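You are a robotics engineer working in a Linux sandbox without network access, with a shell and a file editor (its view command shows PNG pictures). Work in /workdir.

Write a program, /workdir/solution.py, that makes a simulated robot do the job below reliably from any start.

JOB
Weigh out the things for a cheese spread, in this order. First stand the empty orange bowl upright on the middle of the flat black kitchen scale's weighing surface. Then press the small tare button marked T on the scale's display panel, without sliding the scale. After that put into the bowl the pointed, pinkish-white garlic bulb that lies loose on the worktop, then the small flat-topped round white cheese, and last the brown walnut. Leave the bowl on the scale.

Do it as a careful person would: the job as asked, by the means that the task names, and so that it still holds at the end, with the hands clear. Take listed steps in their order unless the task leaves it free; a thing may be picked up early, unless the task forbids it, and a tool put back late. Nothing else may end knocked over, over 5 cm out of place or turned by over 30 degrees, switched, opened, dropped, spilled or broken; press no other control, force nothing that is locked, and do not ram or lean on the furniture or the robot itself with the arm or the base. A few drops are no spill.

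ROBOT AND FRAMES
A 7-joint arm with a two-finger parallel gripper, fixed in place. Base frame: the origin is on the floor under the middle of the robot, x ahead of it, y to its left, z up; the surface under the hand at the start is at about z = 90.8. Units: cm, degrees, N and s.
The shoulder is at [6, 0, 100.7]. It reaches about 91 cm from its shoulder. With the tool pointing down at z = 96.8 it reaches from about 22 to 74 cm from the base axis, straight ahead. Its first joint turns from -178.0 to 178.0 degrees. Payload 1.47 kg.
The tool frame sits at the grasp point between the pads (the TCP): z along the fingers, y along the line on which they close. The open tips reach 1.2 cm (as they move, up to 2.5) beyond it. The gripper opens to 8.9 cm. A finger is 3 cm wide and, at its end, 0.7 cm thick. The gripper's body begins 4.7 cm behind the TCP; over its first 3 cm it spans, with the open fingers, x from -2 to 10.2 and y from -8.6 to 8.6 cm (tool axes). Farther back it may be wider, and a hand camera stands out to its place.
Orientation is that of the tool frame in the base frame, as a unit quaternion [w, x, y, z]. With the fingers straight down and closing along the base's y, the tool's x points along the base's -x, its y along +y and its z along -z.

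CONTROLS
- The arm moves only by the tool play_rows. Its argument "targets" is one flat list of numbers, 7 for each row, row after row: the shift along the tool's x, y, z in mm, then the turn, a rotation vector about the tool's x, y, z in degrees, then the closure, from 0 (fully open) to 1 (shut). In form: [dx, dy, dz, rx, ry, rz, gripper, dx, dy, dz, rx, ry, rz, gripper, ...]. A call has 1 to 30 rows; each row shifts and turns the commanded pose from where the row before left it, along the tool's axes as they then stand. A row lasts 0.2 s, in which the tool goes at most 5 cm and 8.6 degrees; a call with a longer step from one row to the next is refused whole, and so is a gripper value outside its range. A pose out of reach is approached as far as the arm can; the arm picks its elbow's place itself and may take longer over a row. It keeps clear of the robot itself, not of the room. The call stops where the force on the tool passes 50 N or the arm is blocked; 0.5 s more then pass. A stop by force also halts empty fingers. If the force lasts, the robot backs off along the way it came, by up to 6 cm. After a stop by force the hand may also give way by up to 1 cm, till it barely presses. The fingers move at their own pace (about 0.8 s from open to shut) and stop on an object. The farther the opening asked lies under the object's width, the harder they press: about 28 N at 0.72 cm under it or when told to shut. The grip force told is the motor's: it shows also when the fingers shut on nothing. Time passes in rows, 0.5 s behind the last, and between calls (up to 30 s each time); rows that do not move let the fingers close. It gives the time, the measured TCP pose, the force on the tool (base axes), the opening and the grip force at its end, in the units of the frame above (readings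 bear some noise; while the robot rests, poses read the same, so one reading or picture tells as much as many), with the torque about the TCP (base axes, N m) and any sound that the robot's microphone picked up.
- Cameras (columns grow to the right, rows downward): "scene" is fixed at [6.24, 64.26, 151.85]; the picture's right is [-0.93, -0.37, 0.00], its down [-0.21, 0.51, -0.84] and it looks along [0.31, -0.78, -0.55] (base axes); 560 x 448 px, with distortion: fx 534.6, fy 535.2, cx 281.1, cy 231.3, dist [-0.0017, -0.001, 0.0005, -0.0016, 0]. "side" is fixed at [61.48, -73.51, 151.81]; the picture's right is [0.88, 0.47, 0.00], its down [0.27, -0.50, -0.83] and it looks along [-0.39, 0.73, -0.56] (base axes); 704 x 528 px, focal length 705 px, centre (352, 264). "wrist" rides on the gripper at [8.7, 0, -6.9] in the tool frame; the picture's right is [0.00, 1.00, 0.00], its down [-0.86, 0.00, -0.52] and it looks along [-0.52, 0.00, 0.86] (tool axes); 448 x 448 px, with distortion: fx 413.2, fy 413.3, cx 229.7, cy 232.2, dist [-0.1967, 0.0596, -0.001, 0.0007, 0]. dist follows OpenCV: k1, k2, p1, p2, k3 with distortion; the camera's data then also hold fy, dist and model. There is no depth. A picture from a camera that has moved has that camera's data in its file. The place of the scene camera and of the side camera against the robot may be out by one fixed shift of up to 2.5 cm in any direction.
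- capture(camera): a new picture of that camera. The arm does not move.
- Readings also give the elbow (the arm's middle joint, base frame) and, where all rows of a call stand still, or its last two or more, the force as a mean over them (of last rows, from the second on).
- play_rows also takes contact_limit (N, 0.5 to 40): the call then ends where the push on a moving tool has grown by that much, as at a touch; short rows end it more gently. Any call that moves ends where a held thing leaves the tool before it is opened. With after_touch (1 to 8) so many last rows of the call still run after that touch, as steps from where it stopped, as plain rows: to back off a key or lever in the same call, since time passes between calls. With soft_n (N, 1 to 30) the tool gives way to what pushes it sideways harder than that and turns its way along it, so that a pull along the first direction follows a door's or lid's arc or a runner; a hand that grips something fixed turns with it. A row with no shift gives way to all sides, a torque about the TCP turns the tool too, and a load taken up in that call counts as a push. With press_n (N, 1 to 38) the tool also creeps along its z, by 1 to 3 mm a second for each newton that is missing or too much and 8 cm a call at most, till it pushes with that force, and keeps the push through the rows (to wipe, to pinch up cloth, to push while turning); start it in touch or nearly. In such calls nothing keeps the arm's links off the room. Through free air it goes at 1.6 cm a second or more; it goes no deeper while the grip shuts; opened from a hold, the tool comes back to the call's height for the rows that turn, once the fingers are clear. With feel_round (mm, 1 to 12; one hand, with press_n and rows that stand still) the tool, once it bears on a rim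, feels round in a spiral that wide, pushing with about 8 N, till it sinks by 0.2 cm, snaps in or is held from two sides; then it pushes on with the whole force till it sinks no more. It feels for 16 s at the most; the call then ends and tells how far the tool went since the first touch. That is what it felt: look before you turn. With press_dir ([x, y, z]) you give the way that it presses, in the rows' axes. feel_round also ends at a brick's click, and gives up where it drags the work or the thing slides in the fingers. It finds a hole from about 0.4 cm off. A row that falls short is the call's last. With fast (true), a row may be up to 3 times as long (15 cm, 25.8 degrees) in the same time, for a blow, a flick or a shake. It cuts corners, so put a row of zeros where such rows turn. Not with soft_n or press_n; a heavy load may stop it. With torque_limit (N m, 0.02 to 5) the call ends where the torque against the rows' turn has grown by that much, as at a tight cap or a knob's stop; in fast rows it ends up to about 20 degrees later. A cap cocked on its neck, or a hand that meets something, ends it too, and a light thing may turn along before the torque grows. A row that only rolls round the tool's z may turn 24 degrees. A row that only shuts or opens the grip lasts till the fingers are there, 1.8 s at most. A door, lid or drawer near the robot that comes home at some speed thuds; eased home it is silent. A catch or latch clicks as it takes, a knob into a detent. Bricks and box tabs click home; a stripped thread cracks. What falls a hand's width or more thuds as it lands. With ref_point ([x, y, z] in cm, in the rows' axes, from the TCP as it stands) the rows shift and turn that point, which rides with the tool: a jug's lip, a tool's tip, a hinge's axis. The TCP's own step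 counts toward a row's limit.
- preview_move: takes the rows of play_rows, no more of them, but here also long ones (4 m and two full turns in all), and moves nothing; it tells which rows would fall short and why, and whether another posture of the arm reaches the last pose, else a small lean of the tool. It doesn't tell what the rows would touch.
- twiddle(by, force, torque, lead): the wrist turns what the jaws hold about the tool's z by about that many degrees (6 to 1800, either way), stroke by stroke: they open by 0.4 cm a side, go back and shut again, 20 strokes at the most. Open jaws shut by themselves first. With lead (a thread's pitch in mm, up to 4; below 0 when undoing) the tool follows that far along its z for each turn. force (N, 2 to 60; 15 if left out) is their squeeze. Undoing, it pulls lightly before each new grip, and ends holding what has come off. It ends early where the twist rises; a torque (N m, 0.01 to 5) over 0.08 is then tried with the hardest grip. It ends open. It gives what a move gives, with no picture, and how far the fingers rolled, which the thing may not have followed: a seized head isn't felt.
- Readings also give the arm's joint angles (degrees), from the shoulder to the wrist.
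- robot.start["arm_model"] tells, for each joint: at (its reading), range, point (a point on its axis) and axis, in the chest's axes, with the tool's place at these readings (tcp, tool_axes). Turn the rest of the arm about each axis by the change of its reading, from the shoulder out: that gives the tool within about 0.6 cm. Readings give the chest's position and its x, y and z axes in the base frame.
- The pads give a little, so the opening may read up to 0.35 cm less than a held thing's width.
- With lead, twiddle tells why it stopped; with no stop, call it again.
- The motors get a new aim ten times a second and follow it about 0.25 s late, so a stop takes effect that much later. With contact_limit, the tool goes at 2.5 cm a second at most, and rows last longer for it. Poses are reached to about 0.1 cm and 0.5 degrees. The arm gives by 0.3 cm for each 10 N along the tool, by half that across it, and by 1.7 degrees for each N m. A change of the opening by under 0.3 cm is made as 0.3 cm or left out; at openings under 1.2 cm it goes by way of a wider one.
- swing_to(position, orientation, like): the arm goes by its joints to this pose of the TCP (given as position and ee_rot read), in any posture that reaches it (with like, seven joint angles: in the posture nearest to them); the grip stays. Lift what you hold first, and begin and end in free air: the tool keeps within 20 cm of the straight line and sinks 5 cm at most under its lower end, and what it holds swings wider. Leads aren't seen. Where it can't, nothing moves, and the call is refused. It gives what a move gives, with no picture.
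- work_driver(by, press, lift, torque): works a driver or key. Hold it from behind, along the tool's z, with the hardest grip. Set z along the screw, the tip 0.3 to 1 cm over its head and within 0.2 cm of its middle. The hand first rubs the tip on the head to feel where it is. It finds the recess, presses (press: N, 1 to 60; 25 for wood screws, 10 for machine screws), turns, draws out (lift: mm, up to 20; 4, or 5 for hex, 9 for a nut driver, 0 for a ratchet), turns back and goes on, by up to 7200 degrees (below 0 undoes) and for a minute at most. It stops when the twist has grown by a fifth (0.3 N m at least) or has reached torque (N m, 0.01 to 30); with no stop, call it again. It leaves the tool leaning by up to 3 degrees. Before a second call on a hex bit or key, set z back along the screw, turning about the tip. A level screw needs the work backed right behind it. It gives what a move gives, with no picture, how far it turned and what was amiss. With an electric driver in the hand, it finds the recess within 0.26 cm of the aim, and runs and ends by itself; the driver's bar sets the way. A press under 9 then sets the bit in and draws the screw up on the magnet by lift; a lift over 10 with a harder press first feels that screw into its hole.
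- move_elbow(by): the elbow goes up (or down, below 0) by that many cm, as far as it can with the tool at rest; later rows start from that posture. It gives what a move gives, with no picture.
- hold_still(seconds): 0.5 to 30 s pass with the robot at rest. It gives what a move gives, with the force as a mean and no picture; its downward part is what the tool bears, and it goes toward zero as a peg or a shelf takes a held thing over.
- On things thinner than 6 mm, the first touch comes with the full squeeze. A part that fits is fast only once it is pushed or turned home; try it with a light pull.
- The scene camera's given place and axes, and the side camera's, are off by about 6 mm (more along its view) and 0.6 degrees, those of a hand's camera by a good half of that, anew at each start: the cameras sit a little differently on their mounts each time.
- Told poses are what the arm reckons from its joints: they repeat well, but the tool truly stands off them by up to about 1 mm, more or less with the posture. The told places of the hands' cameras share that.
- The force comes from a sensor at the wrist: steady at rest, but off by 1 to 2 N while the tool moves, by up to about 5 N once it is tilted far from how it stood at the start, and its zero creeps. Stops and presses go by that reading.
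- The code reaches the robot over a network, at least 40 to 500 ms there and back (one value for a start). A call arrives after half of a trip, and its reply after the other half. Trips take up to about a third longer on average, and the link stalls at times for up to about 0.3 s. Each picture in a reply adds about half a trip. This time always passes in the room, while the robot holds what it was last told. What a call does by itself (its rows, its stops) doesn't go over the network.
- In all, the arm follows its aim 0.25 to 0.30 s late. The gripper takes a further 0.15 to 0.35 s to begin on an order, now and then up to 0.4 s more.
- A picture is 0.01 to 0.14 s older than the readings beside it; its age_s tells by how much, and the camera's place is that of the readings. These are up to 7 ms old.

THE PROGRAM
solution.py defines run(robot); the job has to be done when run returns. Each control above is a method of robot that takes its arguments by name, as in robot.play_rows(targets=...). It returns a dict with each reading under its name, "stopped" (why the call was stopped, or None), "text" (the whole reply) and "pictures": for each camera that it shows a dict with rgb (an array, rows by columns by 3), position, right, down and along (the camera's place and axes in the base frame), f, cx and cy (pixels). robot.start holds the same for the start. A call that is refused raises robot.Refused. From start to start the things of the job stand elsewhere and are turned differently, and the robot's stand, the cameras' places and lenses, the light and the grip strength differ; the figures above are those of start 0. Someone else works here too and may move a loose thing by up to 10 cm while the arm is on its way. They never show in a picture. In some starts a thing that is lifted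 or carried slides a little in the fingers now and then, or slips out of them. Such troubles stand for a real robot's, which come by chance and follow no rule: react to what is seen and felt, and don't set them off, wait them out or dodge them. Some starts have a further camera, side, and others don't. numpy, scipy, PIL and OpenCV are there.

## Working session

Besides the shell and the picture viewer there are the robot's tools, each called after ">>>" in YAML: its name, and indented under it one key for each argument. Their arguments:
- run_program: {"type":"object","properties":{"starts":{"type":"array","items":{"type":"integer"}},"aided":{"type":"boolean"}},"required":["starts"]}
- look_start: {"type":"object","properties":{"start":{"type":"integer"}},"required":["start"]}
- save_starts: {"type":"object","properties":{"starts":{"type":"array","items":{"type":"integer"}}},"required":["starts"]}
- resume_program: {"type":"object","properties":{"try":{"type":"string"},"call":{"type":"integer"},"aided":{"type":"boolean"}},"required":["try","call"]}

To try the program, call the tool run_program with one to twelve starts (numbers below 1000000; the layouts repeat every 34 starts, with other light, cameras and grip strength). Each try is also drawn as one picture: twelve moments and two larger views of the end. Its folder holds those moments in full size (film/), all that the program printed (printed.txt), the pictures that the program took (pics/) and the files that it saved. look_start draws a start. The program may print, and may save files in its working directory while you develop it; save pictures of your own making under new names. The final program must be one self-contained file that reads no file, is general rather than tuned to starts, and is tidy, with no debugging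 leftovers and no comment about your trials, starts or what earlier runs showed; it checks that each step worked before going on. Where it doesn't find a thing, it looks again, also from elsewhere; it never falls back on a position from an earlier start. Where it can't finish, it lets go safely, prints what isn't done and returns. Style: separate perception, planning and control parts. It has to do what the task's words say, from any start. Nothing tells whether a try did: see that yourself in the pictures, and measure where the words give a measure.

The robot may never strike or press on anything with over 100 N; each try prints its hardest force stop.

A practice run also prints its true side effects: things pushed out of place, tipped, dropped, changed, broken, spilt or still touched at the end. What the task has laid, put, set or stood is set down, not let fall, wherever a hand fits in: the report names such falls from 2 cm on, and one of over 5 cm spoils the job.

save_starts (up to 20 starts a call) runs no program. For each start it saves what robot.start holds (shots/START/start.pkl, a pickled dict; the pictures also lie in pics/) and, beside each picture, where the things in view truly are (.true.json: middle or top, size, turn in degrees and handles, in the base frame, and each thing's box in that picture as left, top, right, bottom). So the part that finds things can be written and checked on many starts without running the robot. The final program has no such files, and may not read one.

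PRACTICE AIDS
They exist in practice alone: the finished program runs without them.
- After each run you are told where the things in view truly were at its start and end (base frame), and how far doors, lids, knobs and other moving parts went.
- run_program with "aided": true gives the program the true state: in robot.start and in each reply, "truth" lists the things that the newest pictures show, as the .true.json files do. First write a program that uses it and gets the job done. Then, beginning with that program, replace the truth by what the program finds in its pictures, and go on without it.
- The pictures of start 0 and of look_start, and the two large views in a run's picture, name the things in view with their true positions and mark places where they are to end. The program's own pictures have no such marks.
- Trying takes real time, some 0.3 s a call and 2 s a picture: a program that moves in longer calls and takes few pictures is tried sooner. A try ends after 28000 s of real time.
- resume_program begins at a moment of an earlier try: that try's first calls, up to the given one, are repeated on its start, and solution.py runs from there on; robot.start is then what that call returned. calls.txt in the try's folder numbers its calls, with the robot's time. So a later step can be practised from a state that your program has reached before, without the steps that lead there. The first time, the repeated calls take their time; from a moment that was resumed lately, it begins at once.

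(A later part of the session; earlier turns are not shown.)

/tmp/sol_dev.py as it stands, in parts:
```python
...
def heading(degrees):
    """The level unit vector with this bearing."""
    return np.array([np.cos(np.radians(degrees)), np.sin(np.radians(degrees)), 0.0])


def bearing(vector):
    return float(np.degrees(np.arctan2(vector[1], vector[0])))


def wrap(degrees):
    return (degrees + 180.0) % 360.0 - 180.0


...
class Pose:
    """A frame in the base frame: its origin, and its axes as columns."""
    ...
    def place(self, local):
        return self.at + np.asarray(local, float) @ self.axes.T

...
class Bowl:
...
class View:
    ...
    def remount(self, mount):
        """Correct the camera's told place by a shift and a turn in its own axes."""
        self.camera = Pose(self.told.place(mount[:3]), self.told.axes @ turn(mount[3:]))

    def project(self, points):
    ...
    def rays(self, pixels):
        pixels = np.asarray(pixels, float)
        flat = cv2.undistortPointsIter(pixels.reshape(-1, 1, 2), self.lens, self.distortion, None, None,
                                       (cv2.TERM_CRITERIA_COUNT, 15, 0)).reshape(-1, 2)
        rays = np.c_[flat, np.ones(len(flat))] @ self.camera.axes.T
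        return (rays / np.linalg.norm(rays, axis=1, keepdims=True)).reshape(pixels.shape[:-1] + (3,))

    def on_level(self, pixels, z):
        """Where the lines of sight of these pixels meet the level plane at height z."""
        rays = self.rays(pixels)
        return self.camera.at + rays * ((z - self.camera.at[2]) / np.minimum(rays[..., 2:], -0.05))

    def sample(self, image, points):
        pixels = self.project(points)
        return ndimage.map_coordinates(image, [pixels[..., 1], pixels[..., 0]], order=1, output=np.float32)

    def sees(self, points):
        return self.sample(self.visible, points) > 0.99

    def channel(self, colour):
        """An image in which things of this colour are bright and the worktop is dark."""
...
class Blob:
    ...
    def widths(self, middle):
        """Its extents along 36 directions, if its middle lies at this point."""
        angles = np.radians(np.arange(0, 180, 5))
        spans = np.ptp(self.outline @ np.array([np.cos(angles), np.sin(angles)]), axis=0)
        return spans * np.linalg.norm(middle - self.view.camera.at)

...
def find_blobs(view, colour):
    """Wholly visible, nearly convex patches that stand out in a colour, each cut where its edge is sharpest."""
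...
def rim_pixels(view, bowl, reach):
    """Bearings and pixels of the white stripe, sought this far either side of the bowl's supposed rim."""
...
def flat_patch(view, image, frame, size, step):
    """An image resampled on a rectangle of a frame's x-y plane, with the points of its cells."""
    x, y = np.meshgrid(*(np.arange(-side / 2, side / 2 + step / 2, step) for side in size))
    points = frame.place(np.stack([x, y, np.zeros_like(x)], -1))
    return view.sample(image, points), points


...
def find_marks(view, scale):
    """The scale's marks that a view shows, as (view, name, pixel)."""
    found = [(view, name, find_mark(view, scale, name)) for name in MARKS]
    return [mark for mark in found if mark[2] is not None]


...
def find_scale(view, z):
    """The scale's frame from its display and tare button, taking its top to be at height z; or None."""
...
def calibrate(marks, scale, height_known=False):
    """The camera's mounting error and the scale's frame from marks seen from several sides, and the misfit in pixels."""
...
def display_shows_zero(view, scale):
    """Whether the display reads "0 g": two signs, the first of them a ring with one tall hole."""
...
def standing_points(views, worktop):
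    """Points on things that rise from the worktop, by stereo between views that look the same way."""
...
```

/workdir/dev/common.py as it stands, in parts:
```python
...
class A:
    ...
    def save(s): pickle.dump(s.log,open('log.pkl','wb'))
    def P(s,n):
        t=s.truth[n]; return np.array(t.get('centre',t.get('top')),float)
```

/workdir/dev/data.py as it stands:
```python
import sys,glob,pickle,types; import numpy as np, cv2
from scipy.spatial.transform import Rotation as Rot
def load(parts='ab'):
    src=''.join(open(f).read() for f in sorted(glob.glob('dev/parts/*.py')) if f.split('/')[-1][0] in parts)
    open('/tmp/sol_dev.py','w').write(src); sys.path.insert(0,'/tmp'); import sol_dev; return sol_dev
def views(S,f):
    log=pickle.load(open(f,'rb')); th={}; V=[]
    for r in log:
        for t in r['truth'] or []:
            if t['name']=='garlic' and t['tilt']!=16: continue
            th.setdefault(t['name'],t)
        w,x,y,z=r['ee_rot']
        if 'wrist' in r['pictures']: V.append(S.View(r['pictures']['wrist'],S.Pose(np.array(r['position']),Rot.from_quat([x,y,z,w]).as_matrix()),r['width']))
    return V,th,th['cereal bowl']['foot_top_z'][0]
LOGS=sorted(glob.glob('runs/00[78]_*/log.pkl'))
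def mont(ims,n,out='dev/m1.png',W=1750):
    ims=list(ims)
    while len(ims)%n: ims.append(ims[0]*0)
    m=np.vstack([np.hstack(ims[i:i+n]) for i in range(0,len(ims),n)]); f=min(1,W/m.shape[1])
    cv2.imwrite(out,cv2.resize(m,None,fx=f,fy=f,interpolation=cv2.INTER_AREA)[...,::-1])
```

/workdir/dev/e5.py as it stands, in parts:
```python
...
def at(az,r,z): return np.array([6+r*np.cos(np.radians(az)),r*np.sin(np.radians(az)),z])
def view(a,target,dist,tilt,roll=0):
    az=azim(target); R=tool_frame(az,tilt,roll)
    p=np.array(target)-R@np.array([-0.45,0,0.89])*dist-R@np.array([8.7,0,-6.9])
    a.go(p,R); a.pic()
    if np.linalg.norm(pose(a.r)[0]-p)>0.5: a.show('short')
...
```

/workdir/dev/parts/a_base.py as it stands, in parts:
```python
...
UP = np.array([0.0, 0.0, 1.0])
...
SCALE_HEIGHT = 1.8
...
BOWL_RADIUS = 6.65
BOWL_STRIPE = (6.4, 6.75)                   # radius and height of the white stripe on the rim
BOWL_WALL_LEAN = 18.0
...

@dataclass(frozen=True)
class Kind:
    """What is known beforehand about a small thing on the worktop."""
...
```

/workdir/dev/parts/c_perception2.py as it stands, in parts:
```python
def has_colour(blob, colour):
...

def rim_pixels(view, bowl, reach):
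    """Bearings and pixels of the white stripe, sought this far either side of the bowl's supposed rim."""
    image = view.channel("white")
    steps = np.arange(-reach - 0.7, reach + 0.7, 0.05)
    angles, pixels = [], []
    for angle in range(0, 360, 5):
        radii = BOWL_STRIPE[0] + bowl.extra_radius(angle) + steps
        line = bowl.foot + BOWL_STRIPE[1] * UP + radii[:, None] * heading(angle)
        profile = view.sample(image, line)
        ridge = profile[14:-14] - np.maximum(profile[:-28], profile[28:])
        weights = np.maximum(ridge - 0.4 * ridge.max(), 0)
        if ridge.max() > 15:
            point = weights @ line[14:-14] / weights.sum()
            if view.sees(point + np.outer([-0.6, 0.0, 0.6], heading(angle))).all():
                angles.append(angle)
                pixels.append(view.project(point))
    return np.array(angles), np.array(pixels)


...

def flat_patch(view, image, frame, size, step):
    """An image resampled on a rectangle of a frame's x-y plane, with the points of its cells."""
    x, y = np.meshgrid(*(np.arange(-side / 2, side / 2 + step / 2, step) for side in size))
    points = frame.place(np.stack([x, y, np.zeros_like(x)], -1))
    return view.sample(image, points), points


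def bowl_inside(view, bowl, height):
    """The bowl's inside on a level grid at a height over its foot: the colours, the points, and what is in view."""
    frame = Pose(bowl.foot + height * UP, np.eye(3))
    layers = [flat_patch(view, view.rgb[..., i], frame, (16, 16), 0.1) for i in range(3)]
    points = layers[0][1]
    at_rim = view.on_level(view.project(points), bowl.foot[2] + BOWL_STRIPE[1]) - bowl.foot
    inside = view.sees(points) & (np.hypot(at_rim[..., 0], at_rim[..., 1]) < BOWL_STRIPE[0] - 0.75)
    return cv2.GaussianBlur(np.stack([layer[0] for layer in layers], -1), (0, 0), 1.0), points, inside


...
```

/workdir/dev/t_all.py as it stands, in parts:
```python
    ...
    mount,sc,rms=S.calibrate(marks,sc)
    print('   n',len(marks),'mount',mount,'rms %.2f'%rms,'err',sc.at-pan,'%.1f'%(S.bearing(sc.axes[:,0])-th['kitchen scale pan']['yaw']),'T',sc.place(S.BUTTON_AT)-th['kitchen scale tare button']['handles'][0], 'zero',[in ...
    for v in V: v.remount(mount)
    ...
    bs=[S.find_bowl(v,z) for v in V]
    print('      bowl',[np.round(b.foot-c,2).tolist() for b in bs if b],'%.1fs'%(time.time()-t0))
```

View /workdir/start0/pics/000_side.png

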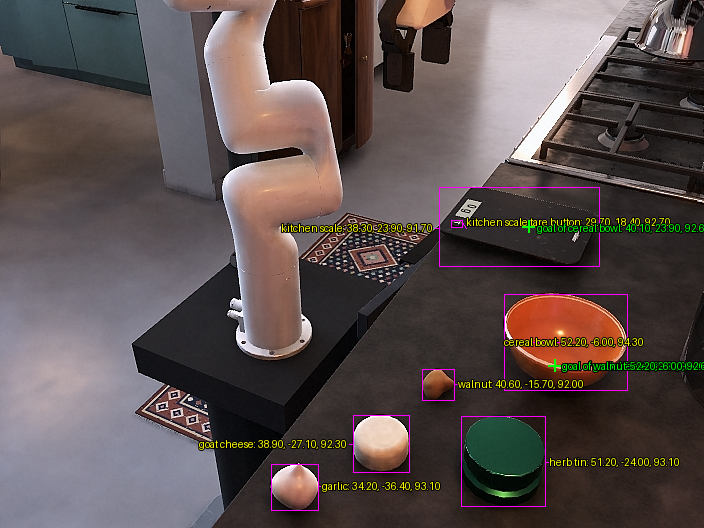

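```bash
cd /workdir && cat dev/mlog.py && cat dev/e5.py && python3 dev/mlog.py runs/006_start0/log.pkl 0 2 6 8 9 12 13 15 17 18 20 22 23 25 27 && cat runs/006_start0/printed.txt | cut -c1-220
```

```text
import pickle,sys,cv2,numpy as np
log=pickle.load(open(sys.argv[1],'rb'))
sel=[int(x) for x in sys.argv[2:]] or range(len(log))
ims=[]
for i in sel:
    r=log[i]
    im=list(r['pictures'].values())[0]['rgb'][:,:,::-1].copy()
    im=cv2.resize(im,(448,448))
    cv2.putText(im,str(i),(5,25),0,0.9,(0,255,255),2); ims.append(im)
n=5 if len(ims)<=15 else 7
while len(ims)%n: ims.append(ims[0]*0)
m=np.vstack([np.hstack(ims[i:i+n]) for i in range(0,len(ims),n)])
f=min(1,1750/m.shape[1])
cv2.imwrite('dev/m1.png',cv2.resize(m,None,fx=f,fy=f,interpolation=cv2.INTER_AREA))
Z=np.array([0,0,1.0])
def at(az,r,z): return np.array([6+r*np.cos(np.radians(az)),r*np.sin(np.radians(az)),z])
def view(a,target,dist,tilt,roll=0):
    az=azim(target); R=tool_frame(az,tilt,roll)
    p=np.array(target)-R@np.array([-0.45,0,0.89])*dist-R@np.array([8.7,0,-6.9])
    a.go(p,R); a.pic()
    if np.linalg.norm(pose(a.r)[0]-p)>0.5: a.show('short')
def run(robot):
    a=A(robot); a.log.append(robot.start)
    def sw(az,r,tilt,z):
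        try: a.swing(at(az,r,z),tool_frame(az,tilt))
        except robot.Refused as e:
            print('refused',az,r,e); a.go(at(az,r,z),tool_frame(az,tilt)); a.show('rows')
        a.pic()
    for az in (85,58,31,4,-23,-50): sw(az,39,25,128)
    for i,az in enumerate(range(-45,96,10)): sw(az,46+2.5*(-1)**i,55,131)
    s=a.P('kitchen scale pan'); s=(s*2+a.P('kitchen scale tare button'))/3
    t=float(np.clip((np.hypot(s[0]-6,s[1])-35)*1.2,5,35))
    a.swing(at(azim(s),40,125),tool_frame(azim(s),20))
    for roll,tilt,d in ((0,31,33),(80,t,32),(0,t,24),(-80,t,32)): view(a,s,d,tilt,roll)
    for n in ('cereal bowl','garlic','goat cheese','walnut'):
        c=a.P(n); c[2]=s[2]
        view(a,c,31,float(np.clip((np.hypot(c[0]-6,c[1])-20)*1.0,8,45)))
    print(a.r['t'])
    a.save()
at rim t 12.7 [52.2, -12.44, 97.55] F [0.0, 0.4, -0.5] T [-0.07, 0.03, -0.01] w 3.95 gf 0.2 None []
shut t 14.5 [52.24, -12.32, 97.75] F [0.1, 2.0, 2.3] T [0.38, 0.01, 0.0] w 0.77 gf 28.1 None ['mean force: [0.17, 1.03, 0.89]']
    cereal bowl [52.2, -5.9, 94.4] 1 -91.0
still t 16.2 [52.24, -12.32, 97.75] F [0.0, 1.9, 2.4] T [0.39, 0.03, 0.0] w 0.77 gf 27.8 None ['mean force: [0.09, 1.92, 2.39]']
lift t 19.1 [52.16, -12.63, 103.42] F [0.0, 0.5, -2.7] T [-0.23, 0.01, -0.02] w 0.73 gf 28.1 None ['mean force: [-0.12, 0.4, -2.62]']
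    cereal bowl [52.2, -6.3, 99.7] 5 -91.0
over t 25.5 [40.14, 17.42, 103.49] F [0.3, 0.5, -2.3] T [-0.25, 0.05, 0.0] w 0.66 gf 28.1 None ['mean force: [0.28, 0.58, -2.4]']
    cereal bowl [40.2, 23.8, 99.5] 5 -95.0
down t 29.1 [40.17, 17.39, 100.25] F [0.3, 0.6, -1.5] T [-0.04, 0.05, 0.02] w 0.66 gf 27.5 stopped in row 13: the force on the tool changed by as much as was asked; the commanded pose now lies on the row's line, as far a
[40.1  17.35 99.4 ]
    cereal bowl [40.2, 23.8, 96.4] 5 -95.0
open t 31.0 [40.17, 17.37, 100.27] F [0.3, 0.2, -0.2] T [-0.05, 0.04, 0.0] w 3.53 gf 0.0 None ['mean force: [0.24, 0.23, -0.57]']
    cereal bowl [40.1, 23.5, 96.1] 0 -94.0
yaw -152.12804747359667
above T t 38.4 [29.76, 18.42, 108.71] F [0.1, 0.5, 0.0] T [-0.08, 0.0, -0.01] w 0.0 gf 20.3 None []
[-10.3, -43.0, 31.1, 126.9, 20.6, 91.7, 104.2]
touch t 43.9 [29.71, 18.37, 95.24] F [0.2, -0.1, 1.8] T [-0.03, 0.04, -0.01] w 0.0 gf 22.6 stopped in row 13: the force on the tool changed by as much as was asked; the commanded pose now lies on the row's line, as far a
{'name': 'kitchen scale tare button', 'centre': [29.7, 18.4, 92.7], 'handles': [[29.7, 18.4, 92.8]], 'moves': 'slides', 'axis': [0.0, 0.0, -1.0], 'now': 0.07, 'shut_open': [0.0, 0.2]}
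{'name': 'kitchen scale tare button', 'centre': [29.7, 18.4, 92.7], 'handles': [[29.7, 18.4, 92.8]], 'moves': 'slides', 'axis': [0.0, 0.0, -1.0], 'now': 0.07, 'shut_open': [0.0, 0.2]}
press t 46.5 [29.71, 18.39, 95.15] F [-0.1, -0.2, 2.9] T [-0.03, 0.05, 0.01] w 0.0 gf 22.0 None ['mean force: [-0.06, -0.11, 2.91]']
0.17
press t 48.8 [29.71, 18.4, 95.12] F [-0.6, -0.4, 4.5] T [-0.07, 0.08, -0.01] w 0.0 gf 21.5 None ['mean force: [-0.58, -0.44, 4.43]']
0.2
press t 51.1 [29.71, 18.4, 95.11] F [-1.8, -1.2, 7.2] T [-0.07, 0.1, -0.01] w 0.0 gf 22.0 None ['mean force: [-1.7, -1.18, 7.29]']
0.2
at garlic t 63.7 [34.23, -36.34, 93.44] F [0.2, 0.3, -0.3] T [-0.04, 0.03, -0.01] w 7.21 gf 0.1 None []
  ask 5.40 t 65.3 [34.24, -36.33, 93.46] F [0.2, 0.1, -0.3] T [-0.02, 0.02, -0.01] w 5.39 gf 0.0 None ['mean force: [0.2, 0.22, -0.3]']
  ask 5.09 t 66.8 [34.25, -36.33, 93.46] F [0.1, 0.1, -0.2] T [-0.02, 0.02, -0.01] w 5.08 gf 0.1 None ['mean force: [0.19, 0.2, -0.29]']
  ask 4.78 t 68.3 [34.25, -36.33, 93.46] F [0.2, 0.2, -0.3] T [-0.02, 0.02, -0.01] w 4.79 gf 0.0 None ['mean force: [0.18, 0.19, -0.27]']
  ask 4.47 t 69.8 [34.24, -36.33, 93.46] F [0.1, 0.1, -0.4] T [-0.02, 0.02, -0.01] w 4.48 gf 0.1 None ['mean force: [0.17, 0.14, -0.27]']
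  ask 4.16 t 71.2 [34.24, -36.33, 93.48] F [0.1, 0.2, -0.1] T [-0.02, 0.03, 0.0] w 4.44 gf 7.2 None ['mean force: [0.16, 0.15, -0.15]']
lifted t 73.9 [34.19, -36.4, 105.33] F [0.1, 0.3, -0.5] T [-0.05, 0.02, -0.01] w 4.44 gf 6.8 None ['mean force: [0.18, 0.2, -0.49]']
    garlic [34.1, -36.4, 105.0] 16 -135.0
    garlic [40.0, 23.8, 105.3] 16 -133.0
in bowl t 84.2 [40.11, 23.96, 97.21] F [-0.1, 0.2, -0.5] T [-0.06, 0.0, -0.01] w 4.3 gf 5.2 stopped in row 11: the force on the tool changed by as much as was asked; the commanded pose now lies on the row's line, as far 
    garlic [40.1, 24.0, 96.9] 18 -136.0
released t 85.8 [40.14, 23.98, 97.26] F [0.2, 0.3, 0.0] T [-0.06, 0.02, -0.01] w 5.32 gf 0.1 None ['mean force: [0.11, 0.18, -0.05]']
    garlic [40.1, 23.9, 96.4] 16 -139.0
    garlic [40.1, 23.9, 96.4] 16 -139.0
    cereal bowl [40.2, 23.9, 96.1] 0 -93.0
at goat cheese t 97.8 [38.9, -27.1, 93.05] F [0.0, 0.2, -0.2] T [-0.03, 0.0, -0.01] w 8.43 gf 0.0 None []
  ask 6.60 t 99.5 [38.92, -27.09, 93.07] F [0.0, 0.1, -0.1] T [-0.02, 0.0, -0.01] w 6.65 gf 0.0 None ['mean force: [0.13, 0.16, -0.06]']
  ask 6.29 t 100.9 [38.93, -27.08, 93.07] F [0.1, 0.3, -0.1] T [-0.04, 0.02, -0.01] w 6.23 gf 0.1 None ['mean force: [0.12, 0.17, -0.05]']
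  ask 5.98 t 102.4 [38.93, -27.08, 93.07] F [0.1, 0.2, -0.1] T [-0.03, 0.01, -0.01] w 5.95 gf 0.2 None ['mean force: [0.12, 0.15, -0.07]']
  ask 5.67 t 103.9 [38.93, -27.09, 93.08] F [0.0, 0.1, 0.4] T [0.01, 0.01, -0.01] w 5.84 gf 4.6 None ['mean force: [0.07, 0.2, 0.12]']
lifted t 106.8 [38.91, -27.08, 105.11] F [0.3, 0.2, -0.8] T [-0.03, 0.04, -0.02] w 5.84 gf 4.8 None ['mean force: [0.3, 0.3, -0.79]']
    goat cheese [38.9, -27.1, 104.4] 0 127.0
    goat cheese [40.0, 24.0, 104.9] 0 117.0
in bowl t 113.2 [40.17, 23.82, 99.8] F [0.2, 0.2, -0.7] T [-0.02, 0.03, 0.0] w 5.84 gf 4.3 stopped in row 2: the force on the tool changed by as much as was asked; the commanded pose now lies on the row's line, as far al
    goat cheese [39.8, 23.8, 99.6] 21 116.0
released t 114.9 [40.17, 23.81, 99.79] F [0.0, 0.2, -0.1] T [-0.03, 0.0, 0.0] w 6.79 gf 0.1 None ['mean force: [0.12, 0.21, -0.3]']
    goat cheese [37.5, 23.2, 98.1] 40 113.0
    goat cheese [37.5, 23.2, 98.1] 40 113.0
    cereal bowl [40.1, 23.9, 96.1] 0 -93.0
at walnut t 124.5 [40.65, -15.68, 93.41] F [0.1, -0.2, 0.1] T [0.03, 0.01, 0.0] w 5.49 gf 0.0 None []
  ask 3.70 t 126.2 [40.66, -15.68, 93.45] F [0.1, -0.2, 0.0] T [0.03, 0.01, 0.0] w 3.67 gf 0.1 None ['mean force: [0.16, -0.16, -0.03]']
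  ask 3.39 t 127.6 [40.66, -15.68, 93.45] F [0.1, -0.2, 0.0] T [0.02, 0.02, 0.0] w 3.39 gf 0.0 None ['mean force: [0.17, -0.16, 0.0]']
  ask 3.08 t 129.1 [40.66, -15.68, 93.45] F [0.1, -0.2, -0.1] T [0.03, 0.01, 0.0] w 3.08 gf 0.0 None ['mean force: [0.14, -0.18, -0.01]']
  ask 2.77 t 130.6 [40.66, -15.68, 93.46] F [0.2, -0.2, 0.2] T [0.04, 0.03, 0.0] w 2.97 gf 6.4 None ['mean force: [0.11, -0.17, 0.05]']
lifted t 133.5 [40.65, -15.68, 105.51] F [0.3, 0.1, -0.6] T [-0.02, 0.03, -0.01] w 2.97 gf 5.1 None ['mean force: [0.31, -0.03, -0.58]']
    walnut [40.5, -15.7, 104.1] 46 -99.0
    walnut [40.0, 23.8, 104.3] 46 -164.0
in bowl t 140.1 [40.84, 23.67, 101.69] F [0.5, 0.4, 0.1] T [-0.06, 0.05, 0.0] w 2.87 gf 3.6 stopped in row 2: the force on the tool changed by as much as was asked; the commanded pose now lies on the row's line, as far a
    walnut [41.2, 23.7, 101.5] 88 -130.0
released t 142.5 [40.83, 23.82, 101.61] F [0.2, 0.1, -0.2] T [-0.02, 0.02, 0.0] w 3.85 gf 0.0 None ['mean force: [0.22, 0.16, -0.23]']
    walnut [43.2, 23.3, 98.5] 128 1.0
    walnut [43.2, 23.3, 98.5] 128 1.0
    cereal bowl [38.9, 24.0, 96.1] 0 -102.0
```

View /workdir/dev/m1.png

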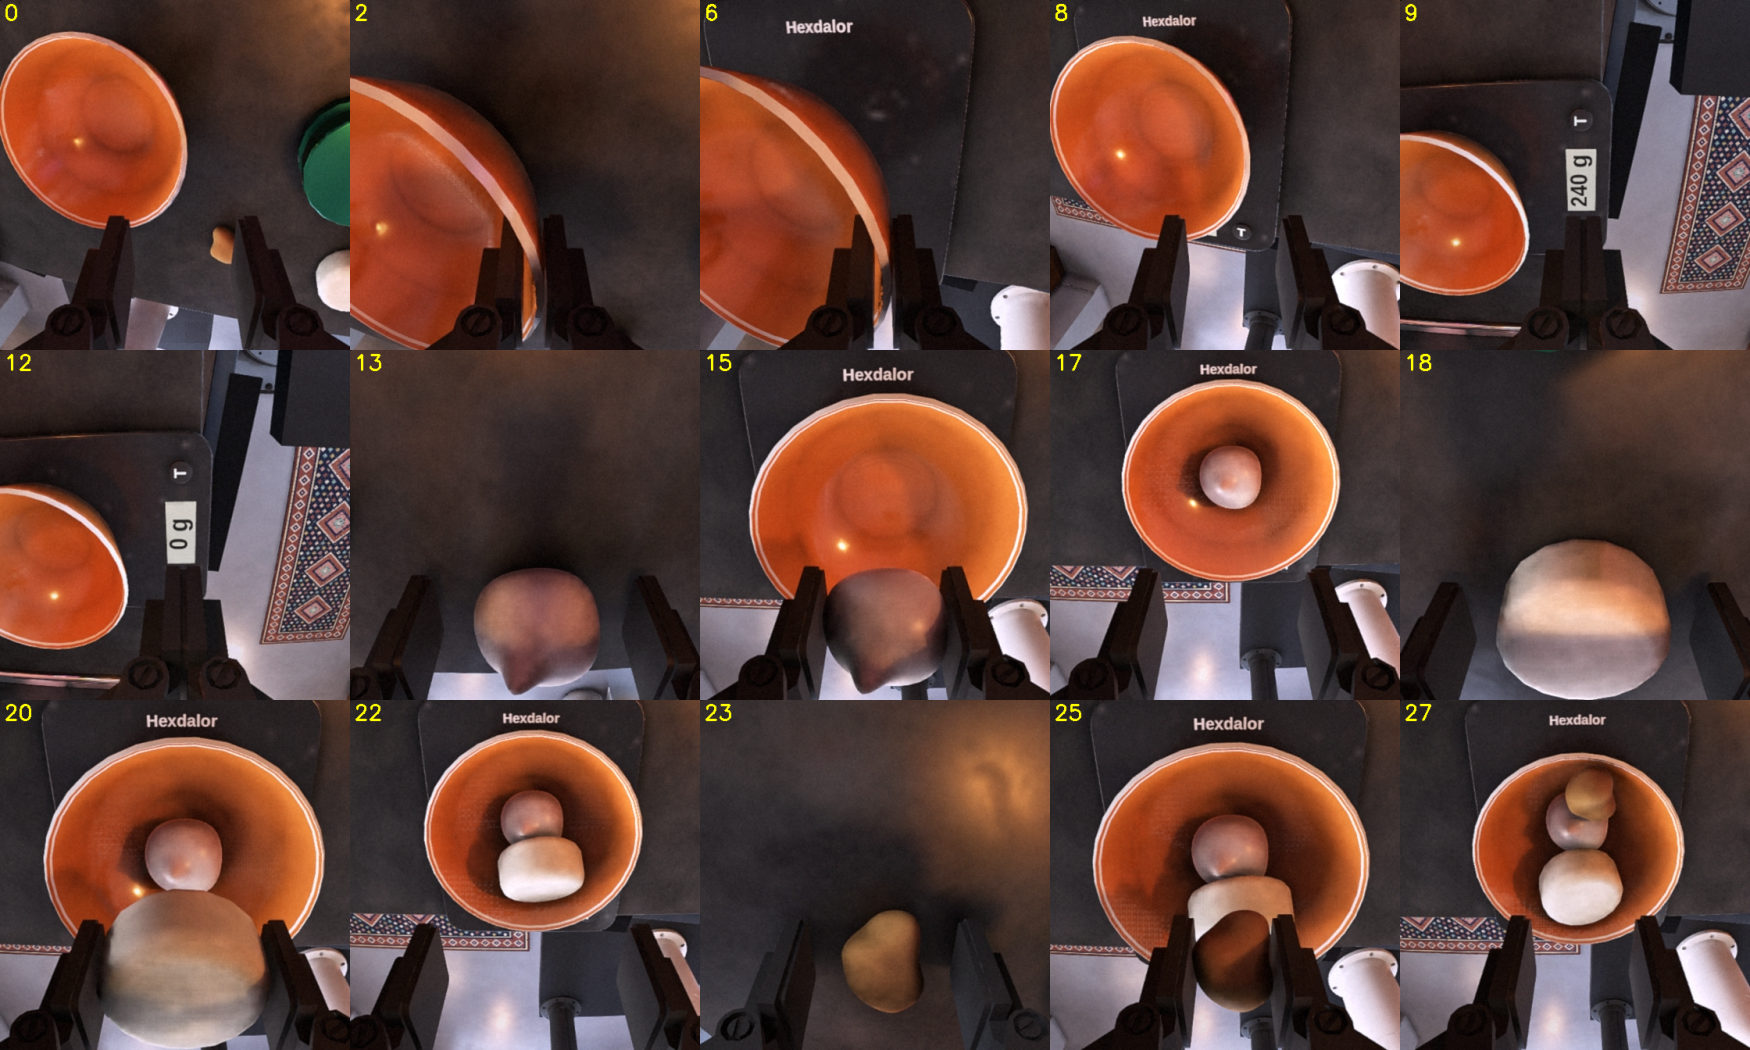

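```bash
cd /workdir && cat > dev/t_rim.py <<'E'
import sys,time; sys.path.insert(0,'dev')
from data import *
S=load('abc')
np.set_printoptions(precision=2,suppress=True,linewidth=200)
D=[]
for f in LOGS:
    V,th,z0=views(S,f); new='008' in f
    sv=V[1:22] if new else V[1:-7]; cal=V[22:26] if new else V[-7:-4]
    found=[(v,S.find_scale(v,92.8)) for v in sv+cal]
    marks=[m for v,s in found if s for m in S.find_marks(v,s)]
    sc=[s for v,s in found if s][0]
    mount,sc,rms=S.calibrate(marks,sc)
    for v in V: v.remount(mount)
    c=np.array(th['cereal bowl']['centre'])-[0,0,3.5]; yaw=th['cereal bowl']['yaw']
    print(f,th['cereal bowl'])
    for v in V:
        a,px=S.rim_pixels(v,S.Bowl(c,np.zeros(2)),0.7)
        if len(a)<30: continue
        o=v.on_level(px,c[2]+6.75)-c
        out=np.array([S.heading(x) for x in a]); sight=-v.rays(px)
        for i in range(len(a)): D.append((np.hypot(*o[i,:2]),S.wrap(S.bearing(o[i])-yaw),sight[i]@out[i],sight[i][2],np.linalg.norm(v.camera.at-c)))
D=np.array(D); np.save('/tmp/rim.npy',D)
import matplotlib; matplotlib.use('Agg'); import matplotlib.pyplot as P
fig,ax=P.subplots(1,2,figsize=(16,6))
ax[0].scatter(D[:,1],D[:,0],c=D[:,2],s=3,cmap='jet'); 
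A=np.c_[np.ones(len(D)),np.cos(np.radians(2*D[:,1])),np.sin(np.radians(2*D[:,1]))]; x=np.linalg.lstsq(A,D[:,0],rcond=None)[0]; print(x)
ax[1].scatter(D[:,2],D[:,0]-A[:,1:]@x[1:],c=D[:,3],s=3,cmap='jet'); ax[1].grid(); ax[0].grid()
P.savefig('dev/m1.png')
E
python3 dev/t_rim.py 2>&1 | tail -20
```

```text
runs/007_start1/log.pkl {'name': 'cereal bowl', 'centre': [45.1, 16.6, 94.5], 'size': [13.6, 12.9, 7.0], 'yaw': -171.0, 'tilt': 0, 'foot_top_z': [91.0, 98.0]}
runs/007_start14/log.pkl {'name': 'cereal bowl', 'centre': [44.8, 29.8, 94.0], 'size': [13.6, 12.9, 7.0], 'yaw': 103.0, 'tilt': 0, 'foot_top_z': [90.5, 97.5]}
runs/007_start2/log.pkl {'name': 'cereal bowl', 'centre': [30.5, 26.6, 94.3], 'size': [13.6, 12.9, 7.0], 'yaw': 148.0, 'tilt': 0, 'foot_top_z': [90.8, 97.8]}
runs/007_start3/log.pkl {'name': 'cereal bowl', 'centre': [26.4, 43.6, 95.4], 'size': [13.6, 12.9, 7.0], 'yaw': 157.0, 'tilt': 0, 'foot_top_z': [91.9, 98.9]}
runs/007_start6/log.pkl {'name': 'cereal bowl', 'centre': [37.3, 31.5, 94.5], 'size': [13.6, 12.9, 7.0], 'yaw': -55.0, 'tilt': 0, 'foot_top_z': [91.0, 98.0]}
runs/007_start7/log.pkl {'name': 'cereal bowl', 'centre': [20.4, 47.1, 95.3], 'size': [13.6, 12.9, 7.0], 'yaw': 84.0, 'tilt': 0, 'foot_top_z': [91.8, 98.8]}
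runs/008_start12/log.pkl {'name': 'cereal bowl', 'centre': [54.9, 5.5, 94.9], 'size': [13.6, 12.9, 7.0], 'yaw': -175.0, 'tilt': 0, 'foot_top_z': [91.4, 98.4]}
runs/008_start19/log.pkl {'name': 'cereal bowl', 'centre': [58.6, 22.8, 95.0], 'size': [13.6, 12.9, 7.0], 'yaw': 107.0, 'tilt': 0, 'foot_top_z': [91.5, 98.5]}
runs/008_start27/log.pkl {'name': 'cereal bowl', 'centre': [17.3, 37.0, 95.0], 'size': [13.6, 12.9, 7.0], 'yaw': -29.0, 'tilt': 0, 'foot_top_z': [91.5, 98.5]}
runs/008_start31/log.pkl {'name': 'cereal bowl', 'centre': [42.4, 22.4, 93.9], 'size': [13.6, 12.9, 7.0], 'yaw': 18.0, 'tilt': 0, 'foot_top_z': [90.4, 97.4]}
runs/008_start32/log.pkl {'name': 'cereal bowl', 'centre': [63.1, -9.6, 95.1], 'size': [13.6, 12.9, 7.0], 'yaw': -14.0, 'tilt': 0, 'foot_top_z': [91.6, 98.6]}
runs/008_start33/log.pkl {'name': 'cereal bowl', 'centre': [41.9, 51.7, 93.9], 'size': [13.6, 12.9, 7.0], 'yaw': -67.0, 'tilt': 0, 'foot_top_z': [90.4, 97.4]}
Traceback (most recent call last):
  File "/workdir/dev/t_rim.py", line 23, in <module>
    import matplotlib; matplotlib.use('Agg'); import matplotlib.pyplot as P
    ^^^^^^^^^^^^^^^^^
ModuleNotFoundError: No module named 'matplotlib'
```

```bash
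cd /workdir && cat > /tmp/a.py <<'E'
import numpy as np
np.set_printoptions(precision=2,suppress=True,linewidth=200)
D=np.load('/tmp/rim.npy'); print(len(D))
A=np.c_[np.ones(len(D)),np.cos(np.radians(2*D[:,1])),np.sin(np.radians(2*D[:,1]))]; x=np.linalg.lstsq(A,D[:,0],rcond=None)[0]; print(x)
r=D[:,0]-A[:,1:]@x[1:]
for lo in np.arange(-1,1,0.1):
    m=(D[:,2]>=lo)&(D[:,2]<lo+.1)
    if m.sum()>5: print('%.1f'%lo,m.sum(),np.percentile(r[m],(10,50,90)), np.median(D[m,3]))
for lo in range(-180,180,20):
    m=(D[:,1]>=lo)&(D[:,1]<lo+20); print(lo,np.percentile(D[m,0],(10,50,90)))
E
python3 /tmp/a.py
```

```text
4885
[6.72 0.   0.  ]
-0.9 25 [6.39 6.54 6.76] 0.46051850004185174
-0.8 48 [6.3  6.64 6.76] 0.6366712992499552
-0.7 80 [6.4  6.75 6.84] 0.7109733388796138
-0.6 164 [6.56 6.71 6.82] 0.8394183154137453
-0.5 324 [6.56 6.68 6.82] 0.8693665162248605
-0.4 422 [6.62 6.7  6.83] 0.9108907584180402
-0.3 962 [6.6  6.73 6.88] 0.9618023966723324
-0.2 656 [6.63 6.72 6.85] 0.9723168946557116
-0.1 548 [6.62 6.73 6.85] 0.9678585583903959
-0.0 471 [6.62 6.74 6.82] 0.9652082440637052
0.1 436 [6.63 6.73 6.83] 0.9638126150135371
0.2 333 [6.63 6.72 6.82] 0.9482877581591141
0.3 187 [6.61 6.72 6.8 ] 0.9210936769693874
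0.4 71 [6.6  6.72 6.88] 0.7915933301382588
0.5 65 [6.58 6.76 6.92] 0.7661587243406008
0.6 52 [6.52 6.72 6.87] 0.7392412966476684
0.7 29 [6.54 6.72 6.76] 0.5895515211816184
0.8 12 [6.43 6.52 6.7 ] 0.5246300434621569
-180 [6.59 6.68 6.83]
-160 [6.58 6.68 6.79]
-140 [6.59 6.69 6.78]
-120 [6.61 6.68 6.82]
-100 [6.6  6.68 6.85]
-80 [6.59 6.7  6.87]
-60 [6.6  6.72 6.86]
-40 [6.63 6.73 6.86]
-20 [6.64 6.76 6.85]
0 [6.65 6.77 6.88]
20 [6.63 6.75 6.88]
40 [6.62 6.76 6.88]
60 [6.6  6.77 6.86]
80 [6.61 6.76 6.84]
100 [6.6  6.74 6.84]
120 [6.59 6.72 6.82]
140 [6.59 6.71 6.8 ]
160 [6.59 6.69 6.81]
```

```bash
cd /workdir && cat > dev/t_disp.py <<'E'
import sys,time; sys.path.insert(0,'dev')
from data import *
S=load('abc')
ims=[]
for f in LOGS+['runs/006_start0/log.pkl']:
    V,th,z0=views(S,f); new='008' in f
    cal=V[22:26] if new else V[-7:-4]
    if '006' in f: cal=V; z0=90.8
    for v in cal:
        s=S.find_scale(v,z0+1.8)
        if s is None: continue
        patch,_=S.flat_patch(v,v.channel('white'),S.Pose(s.place(S.DISPLAY_AT),s.axes),S.DISPLAY_SIZE-0.3,0.03)
        ink=patch<np.mean(np.percentile(patch,(3,70)))
        im=np.vstack([patch[::-1],255*ink[::-1]]).astype(np.uint8); im=np.dstack([im]*3).copy()
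        cv2.putText(im,str(int(S.display_shows_zero(v,s))),(2,20),0,0.7,(255,0,0),2)
        ims.append(np.pad(im,((3,3),(3,3),(0,0)),constant_values=128))
mont(ims,8)
E
python3 dev/t_disp.py
```

```text
(no output)
```

View /workdir/dev/m1.png

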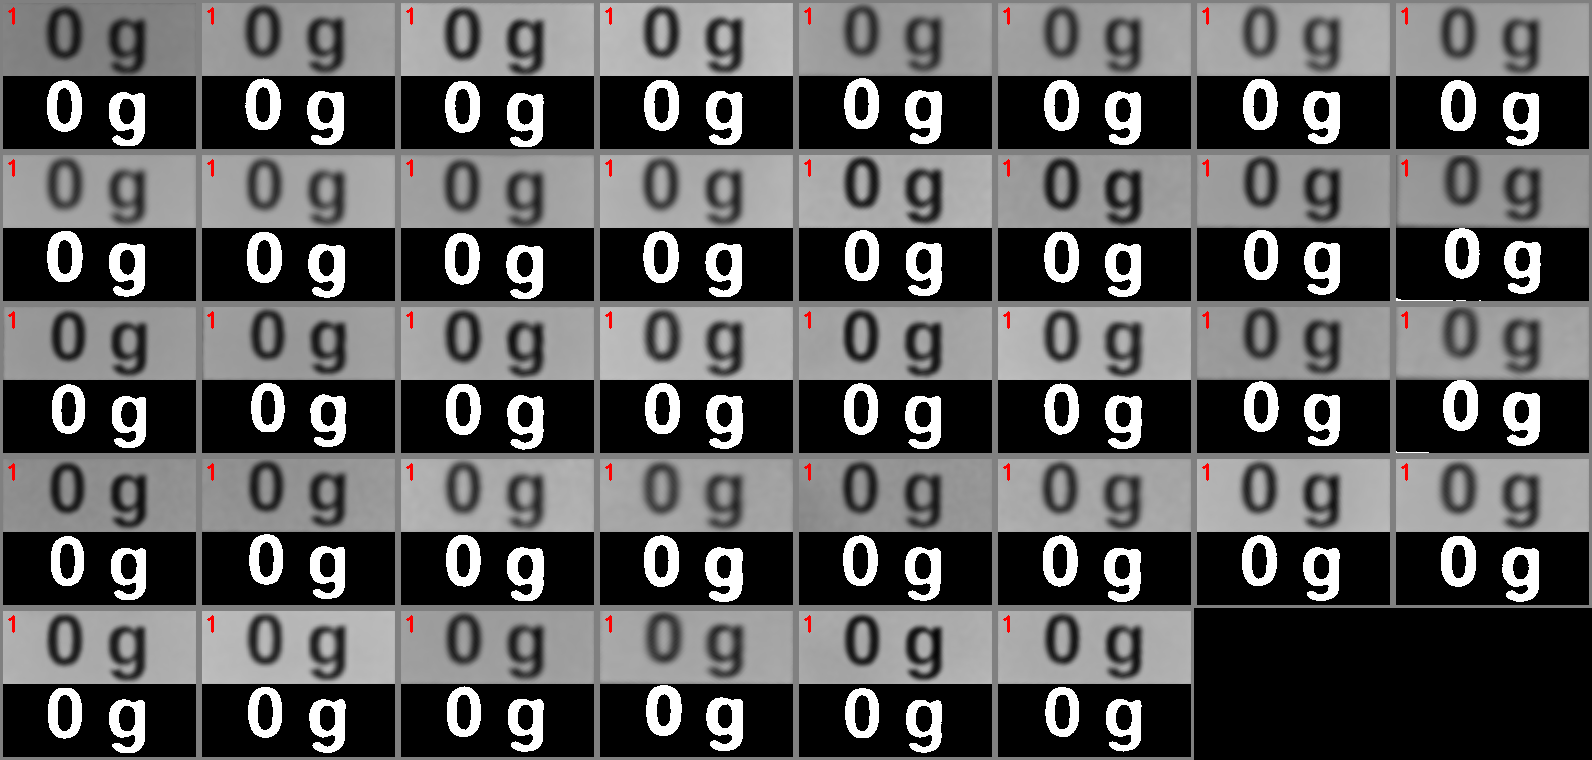

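```bash
cd /workdir && python3 - <<'E'
import re
a=open('dev/parts/a_base.py').read()
a=a[:a.index('@dataclass(frozen=True)\nclass Bowl')]
a=a.replace('BOWL_STRIPE = (6.4, 6.75) ','BOWL_STRIPE = (6.72, 6.75)')
open('dev/parts/a_base.py','w').write(a)
c=open('dev/parts/c_perception2.py').read()
i=c.index('def rim_pixels'); j=c.index('def flat_patch')
c=c[:i]+'''def rim_pixels(view, foot, reach):
    """Pixels of the white stripe, sought this far either side of the rim of a bowl with this foot point."""
    image = view.channel("white")
    radii = BOWL_STRIPE[0] + np.arange(-reach - 0.7, reach + 0.7, 0.05)
    pixels = []
    for angle in range(0, 360, 5):
        line = foot + BOWL_STRIPE[1] * UP + radii[:, None] * heading(angle)
        profile = view.sample(image, line)
        ridge = profile[14:-14] - np.maximum(profile[:-28], profile[28:])
        weights = np.maximum(ridge - 0.4 * ridge.max(), 0)
        if ridge.max() > 15:
            point = weights @ line[14:-14] / weights.sum()
            if view.sees(point + np.outer([-0.6, 0.0, 0.6], heading(angle))).all():
                pixels.append(view.project(point))
    return np.array(pixels)


def fit_bowl(view, guess, free_height=False):
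    """The foot point of an upright bowl near a guess, from the stripe on its rim; None if it is not there."""
    def misfit(foot):
        offsets = view.on_level(pixels, foot[2] + BOWL_STRIPE[1]) - foot
        return np.r_[np.hypot(offsets[:, 0], offsets[:, 1]) - BOWL_STRIPE[0],
                     (foot[2] - guess[2]) * (0.01 if free_height else 30.0)]

    foot = guess
    for reach in (1.6, 0.9, 0.6):
        pixels = rim_pixels(view, foot, reach)
        if len(pixels) < 26:
            return None
        foot = least_squares(misfit, foot, loss="cauchy", f_scale=0.15).x
    return foot if np.sum(np.abs(misfit(foot)) < 0.2) > max(26, 0.7 * len(pixels)) else None


def find_bowl(view, worktop):
    """The foot point of the upright bowl, on the worktop or on the scale; None if it is not wholly seen."""
    for blob in find_blobs(view, "orange"):
        if has_colour(blob, "orange") and 12.0 < blob.widths(blob.at(worktop + 6.3)).max() < 16.5:
            for base in (worktop, worktop + SCALE_HEIGHT):
                foot = fit_bowl(view, blob.at(base + 6.5) - 6.5 * UP, free_height=True)
                if foot is not None and -2.0 < foot[2] - worktop < 4.0:
                    return foot
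    return None


'''+c[j:]
c=c.replace('bowl.foot','bowl').replace('BOWL_STRIPE[0] - 0.75','BOWL_STRIPE[0] - 0.9')
open('dev/parts/c_perception2.py','w').write(c)
t=open('dev/t_all.py').read().replace('np.round(b.foot-c,2).tolist() for b in bs if b]','np.round(b-c,2).tolist() for b in bs if b is not None]').replace(",'zero',[int(S.display_shows_zero(v,s)) for v,s in found if s]","").replace(", 'zero',[int(S.display_shows_zero(v,s)) for v,s in found if s]","")
open('dev/t_all.py','w').write(t)
E
python3 dev/t_all.py | grep bowl
cat > /tmp/lay.py <<'E'
import json,glob,numpy as np
np.set_printoptions(precision=1,suppress=True,linewidth=200)
for s in range(34):
    T={}
    for f in glob.glob(f'shots/{s}/**/*.true.json',recursive=True):
        d=json.load(open(f)); d=d if isinstance(d,list) else d.get('things',d.get('truth'))
        for t in d:
            n=t['name']
            if n=='garlic' and t.get('tilt')!=16: n='jg'
            T[n]=t
    P={n:np.array(t.get('centre',t.get('top'))) for n,t in T.items()}
    r=lambda n: ('%4.0f/%-4.0f'%(np.hypot(P[n][0]-6,P[n][1]),np.degrees(np.arctan2(P[n][1],P[n][0]-6))) if n in P else '   -     ')
    print(s,*[r(n) for n in ('cereal bowl','kitchen scale pan','kitchen scale tare button','garlic','goat cheese','walnut','herb tin')],[T[n]['tilt'] for n in ('cereal bowl','goat cheese','walnut') if n in T], T.get('kitchen scale pan',{}).get('yaw'))
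print({n:(t.get('size')) for n,t in T.items()})
E
python3 /tmp/lay.py
```

```text
      bowl [[-0.08, 0.11, 0.18], [-0.23, -0.03, 0.36], [-0.21, -0.03, 0.44]] 3.2s
      bowl [[-0.21, 0.07, -0.22], [-0.11, 0.11, -0.01], [-0.15, 0.09, -0.04], [-0.19, 0.08, 0.07]] 3.0s
      bowl [[-0.11, 0.01, 0.15]] 3.2s
      bowl [[-0.09, -0.05, -0.06], [-0.07, -0.05, 0.23], [-0.04, -0.01, -0.01], [-0.06, 0.07, 0.13]] 3.2s
      bowl [[0.06, -0.04, -0.01], [0.01, -0.09, 0.08], [-0.0, -0.17, 0.14]] 3.1s
      bowl [[-0.0, 0.08, 0.04], [-0.06, -0.01, -0.04], [-0.12, 0.04, 0.12]] 3.1s
      bowl [[0.01, 0.07, -0.39], [-0.08, 0.12, -0.05], [-0.1, 0.12, -0.04], [-0.03, -0.05, -0.25], [-0.07, 0.13, 0.01]] 5.2s
      bowl [[-0.12, 0.04, 0.06], [-0.14, -0.0, 0.07], [-0.15, 0.02, 0.11]] 4.9s
      bowl [[-0.09, 0.01, 0.07], [-0.07, -0.08, 0.08], [-0.11, 0.04, 0.09]] 4.7s
      bowl [[0.06, 0.08, 0.12], [-0.02, 0.07, 0.09]] 5.0s
      bowl [[0.07, -0.01, -0.1], [0.04, 0.03, -0.03], [0.02, 0.02, -0.05]] 5.1s
      bowl [[0.06, 0.08, 0.02], [0.02, 0.11, 0.07], [0.03, 0.11, 0.03], [0.03, 0.11, 0.01]] 4.9s
0   47/-7     42/35     30/38     46/-52    43/-39    38/-24    51/-28  [0, 0, 46] -89.0
1   42/23     48/62     36/60     64/3      48/-10    47/8       -      [0, 0, 46] -50.0
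2   36/47     64/74     52/74     42/66     48/14     52/29      -      [0, 0, 46] -42.0
3   48/65     67/79     56/80     45/43     62/7      59/28      -      [0, 0, 46] -46.0
4   49/47     49/73     38/72     55/-4     64/7      36/17     63/22   [0, 0, 46] -41.0
5   57/41     52/61     41/58     50/11     58/-4     63/20      -      [0, 0, 46] -48.0
6   44/45     54/66     42/66     56/40     59/7      39/16      -      [0, 0, 46] -50.0
7   49/73     65/86     53/88     40/37     65/17     59/58      -      [0, 0, 46] -43.0
8   40/39     55/65     44/64     41/19     61/-6     51/5       -      [0, 0, 46] -48.0
9   33/37     53/51     42/55     46/16     56/-27    36/5       -      [0, 0, 46] -84.0
10   37/52     62/72     50/73     37/17     50/11     50/43      -      [0, 0, 46] -50.0
11   49/37     48/65     37/63     34/37     35/23     65/7      64/15   [0, 0, 46] -46.0
12   49/6      54/24     42/23     34/-2     53/-41    50/-19     -      [0, 0, 46] -90.0
13   46/4      52/24     40/24     54/-36    41/-40    44/-16     -      [0, 0, 46] -92.0
14   49/38     48/73     37/73     27/32     61/4      34/20     59/19   [0, 0, 46] -46.0
15   42/74     57/89     46/93     31/15     38/30     39/51     52/36   [0, 0, 46] -46.0
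16   35/41     47/71     36/71     51/-5     51/27     44/23      -      [0, 0, 46] -45.0
17   48/44     55/68     43/68     52/-2     53/15     68/11      -      [0, 0, 46] -48.0
18   42/51     51/74     40/73     54/13     49/4      47/34      -      [0, 0, 46] -39.0
19   57/23     49/49     38/43     48/-2     60/-1     73/-3      -      [0, 0, 46] -51.0
20   35/54     51/84     39/86     47/17     51/-1     53/47     56/29   [0, 0, 46] -41.0
21   42/15     44/43     33/48     42/-45    43/-31    36/-14    48/-21  [0, 0, 46] -87.0
22   37/34     44/59     33/53     60/20     53/-4     58/9       -      [0, 0, 46] -41.0
23   52/50     62/69     51/69     47/19     52/9      59/36      -      [0, 0, 46] -47.0
24   46/29     54/66     42/65     66/8      52/-1     59/29      -      [0, 0, 46] -47.0
25   41/64     63/81     52/83     46/47     45/30     55/29      -      [0, 0, 46] -47.0
26   39/48     49/71     37/69     58/11     48/9      50/30     64/22   [0, 0, 46] -40.0
27   39/73     55/90     43/94     36/29     50/10     49/69     52/35   [0, 0, 46] -42.0
28   50/15     60/36     48/39     43/-5     38/-37    57/-24     -      [0, 0, 46] -93.0
29   52/45     47/70     35/68     43/13     56/3      66/10      -      [0, 0, 46] -43.0
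30   46/61     47/89     36/92     35/30     46/10     50/40     52/29   [0, 0, 46] -38.0
31   43/32     54/60     43/56     69/1      76/7      59/25      -      [0, 0, 46] -43.0
32   58/-10    57/13     45/11     48/-26    61/-37    58/-25     -      [0, 0, 46] -96.0
33   63/55     64/79     53/80     51/17     58/29     58/37      -      [0, 0, 46] -43.0
{'cereal bowl': [13.6, 12.9, 7.0], 'kitchen scale pan': [14.6, 14.0], 'kitchen scale tare button': None, 'garlic': [4.8, 4.8, 4.8], 'goat cheese': [6.0, 6.0, 3.0], 'walnut': [3.8, 3.1, 3.1]}
```

```bash
cd /workdir && cat > dev/t_stereo.py <<'E'
import sys,time; sys.path.insert(0,'dev')
from data import *
S=load('abc')
ims=[]
for f in [l for l in LOGS if '008' in l]:
    V,th,z0=views(S,f)
    t0=time.time(); P=S.standing_points(V[7:22],z0); print(f,len(P),time.time()-t0)
    im=np.zeros((640,520,3),np.uint8)
    px=lambda p:(int((p[0]+10)*4),int((100-p[1])*4))
    for p in P[np.argsort(P[:,2])]:
        c=cv2.applyColorMap(np.uint8([[np.clip((p[2]-z0)/30*255,0,255)]]),cv2.COLORMAP_JET)[0,0][::-1]
        cv2.circle(im,px(p),2,tuple(int(x) for x in c),-1)
    for n,t in th.items():
        if 'size' in t and 'centre' in t:
            cv2.circle(im,px(t['centre']),int(max(t['size'][:2])*2),(255,255,255),1); cv2.putText(im,n[:9],px(t['centre']),0,0.4,(255,255,255),1)
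    cv2.circle(im,px([6,0]),10,(0,255,0),1)
    ims.append(np.pad(im,((2,2),(2,2),(0,0)),constant_values=128))
mont(ims,3)
E
python3 dev/t_stereo.py
```

```text
runs/008_start12/log.pkl 3648 8.15898060798645
runs/008_start19/log.pkl 4999 8.975120067596436
runs/008_start27/log.pkl 4521 8.666333675384521
runs/008_start31/log.pkl 5319 9.539313316345215
runs/008_start32/log.pkl 5269 8.684722900390625
runs/008_start33/log.pkl 5874 7.497179746627808
```

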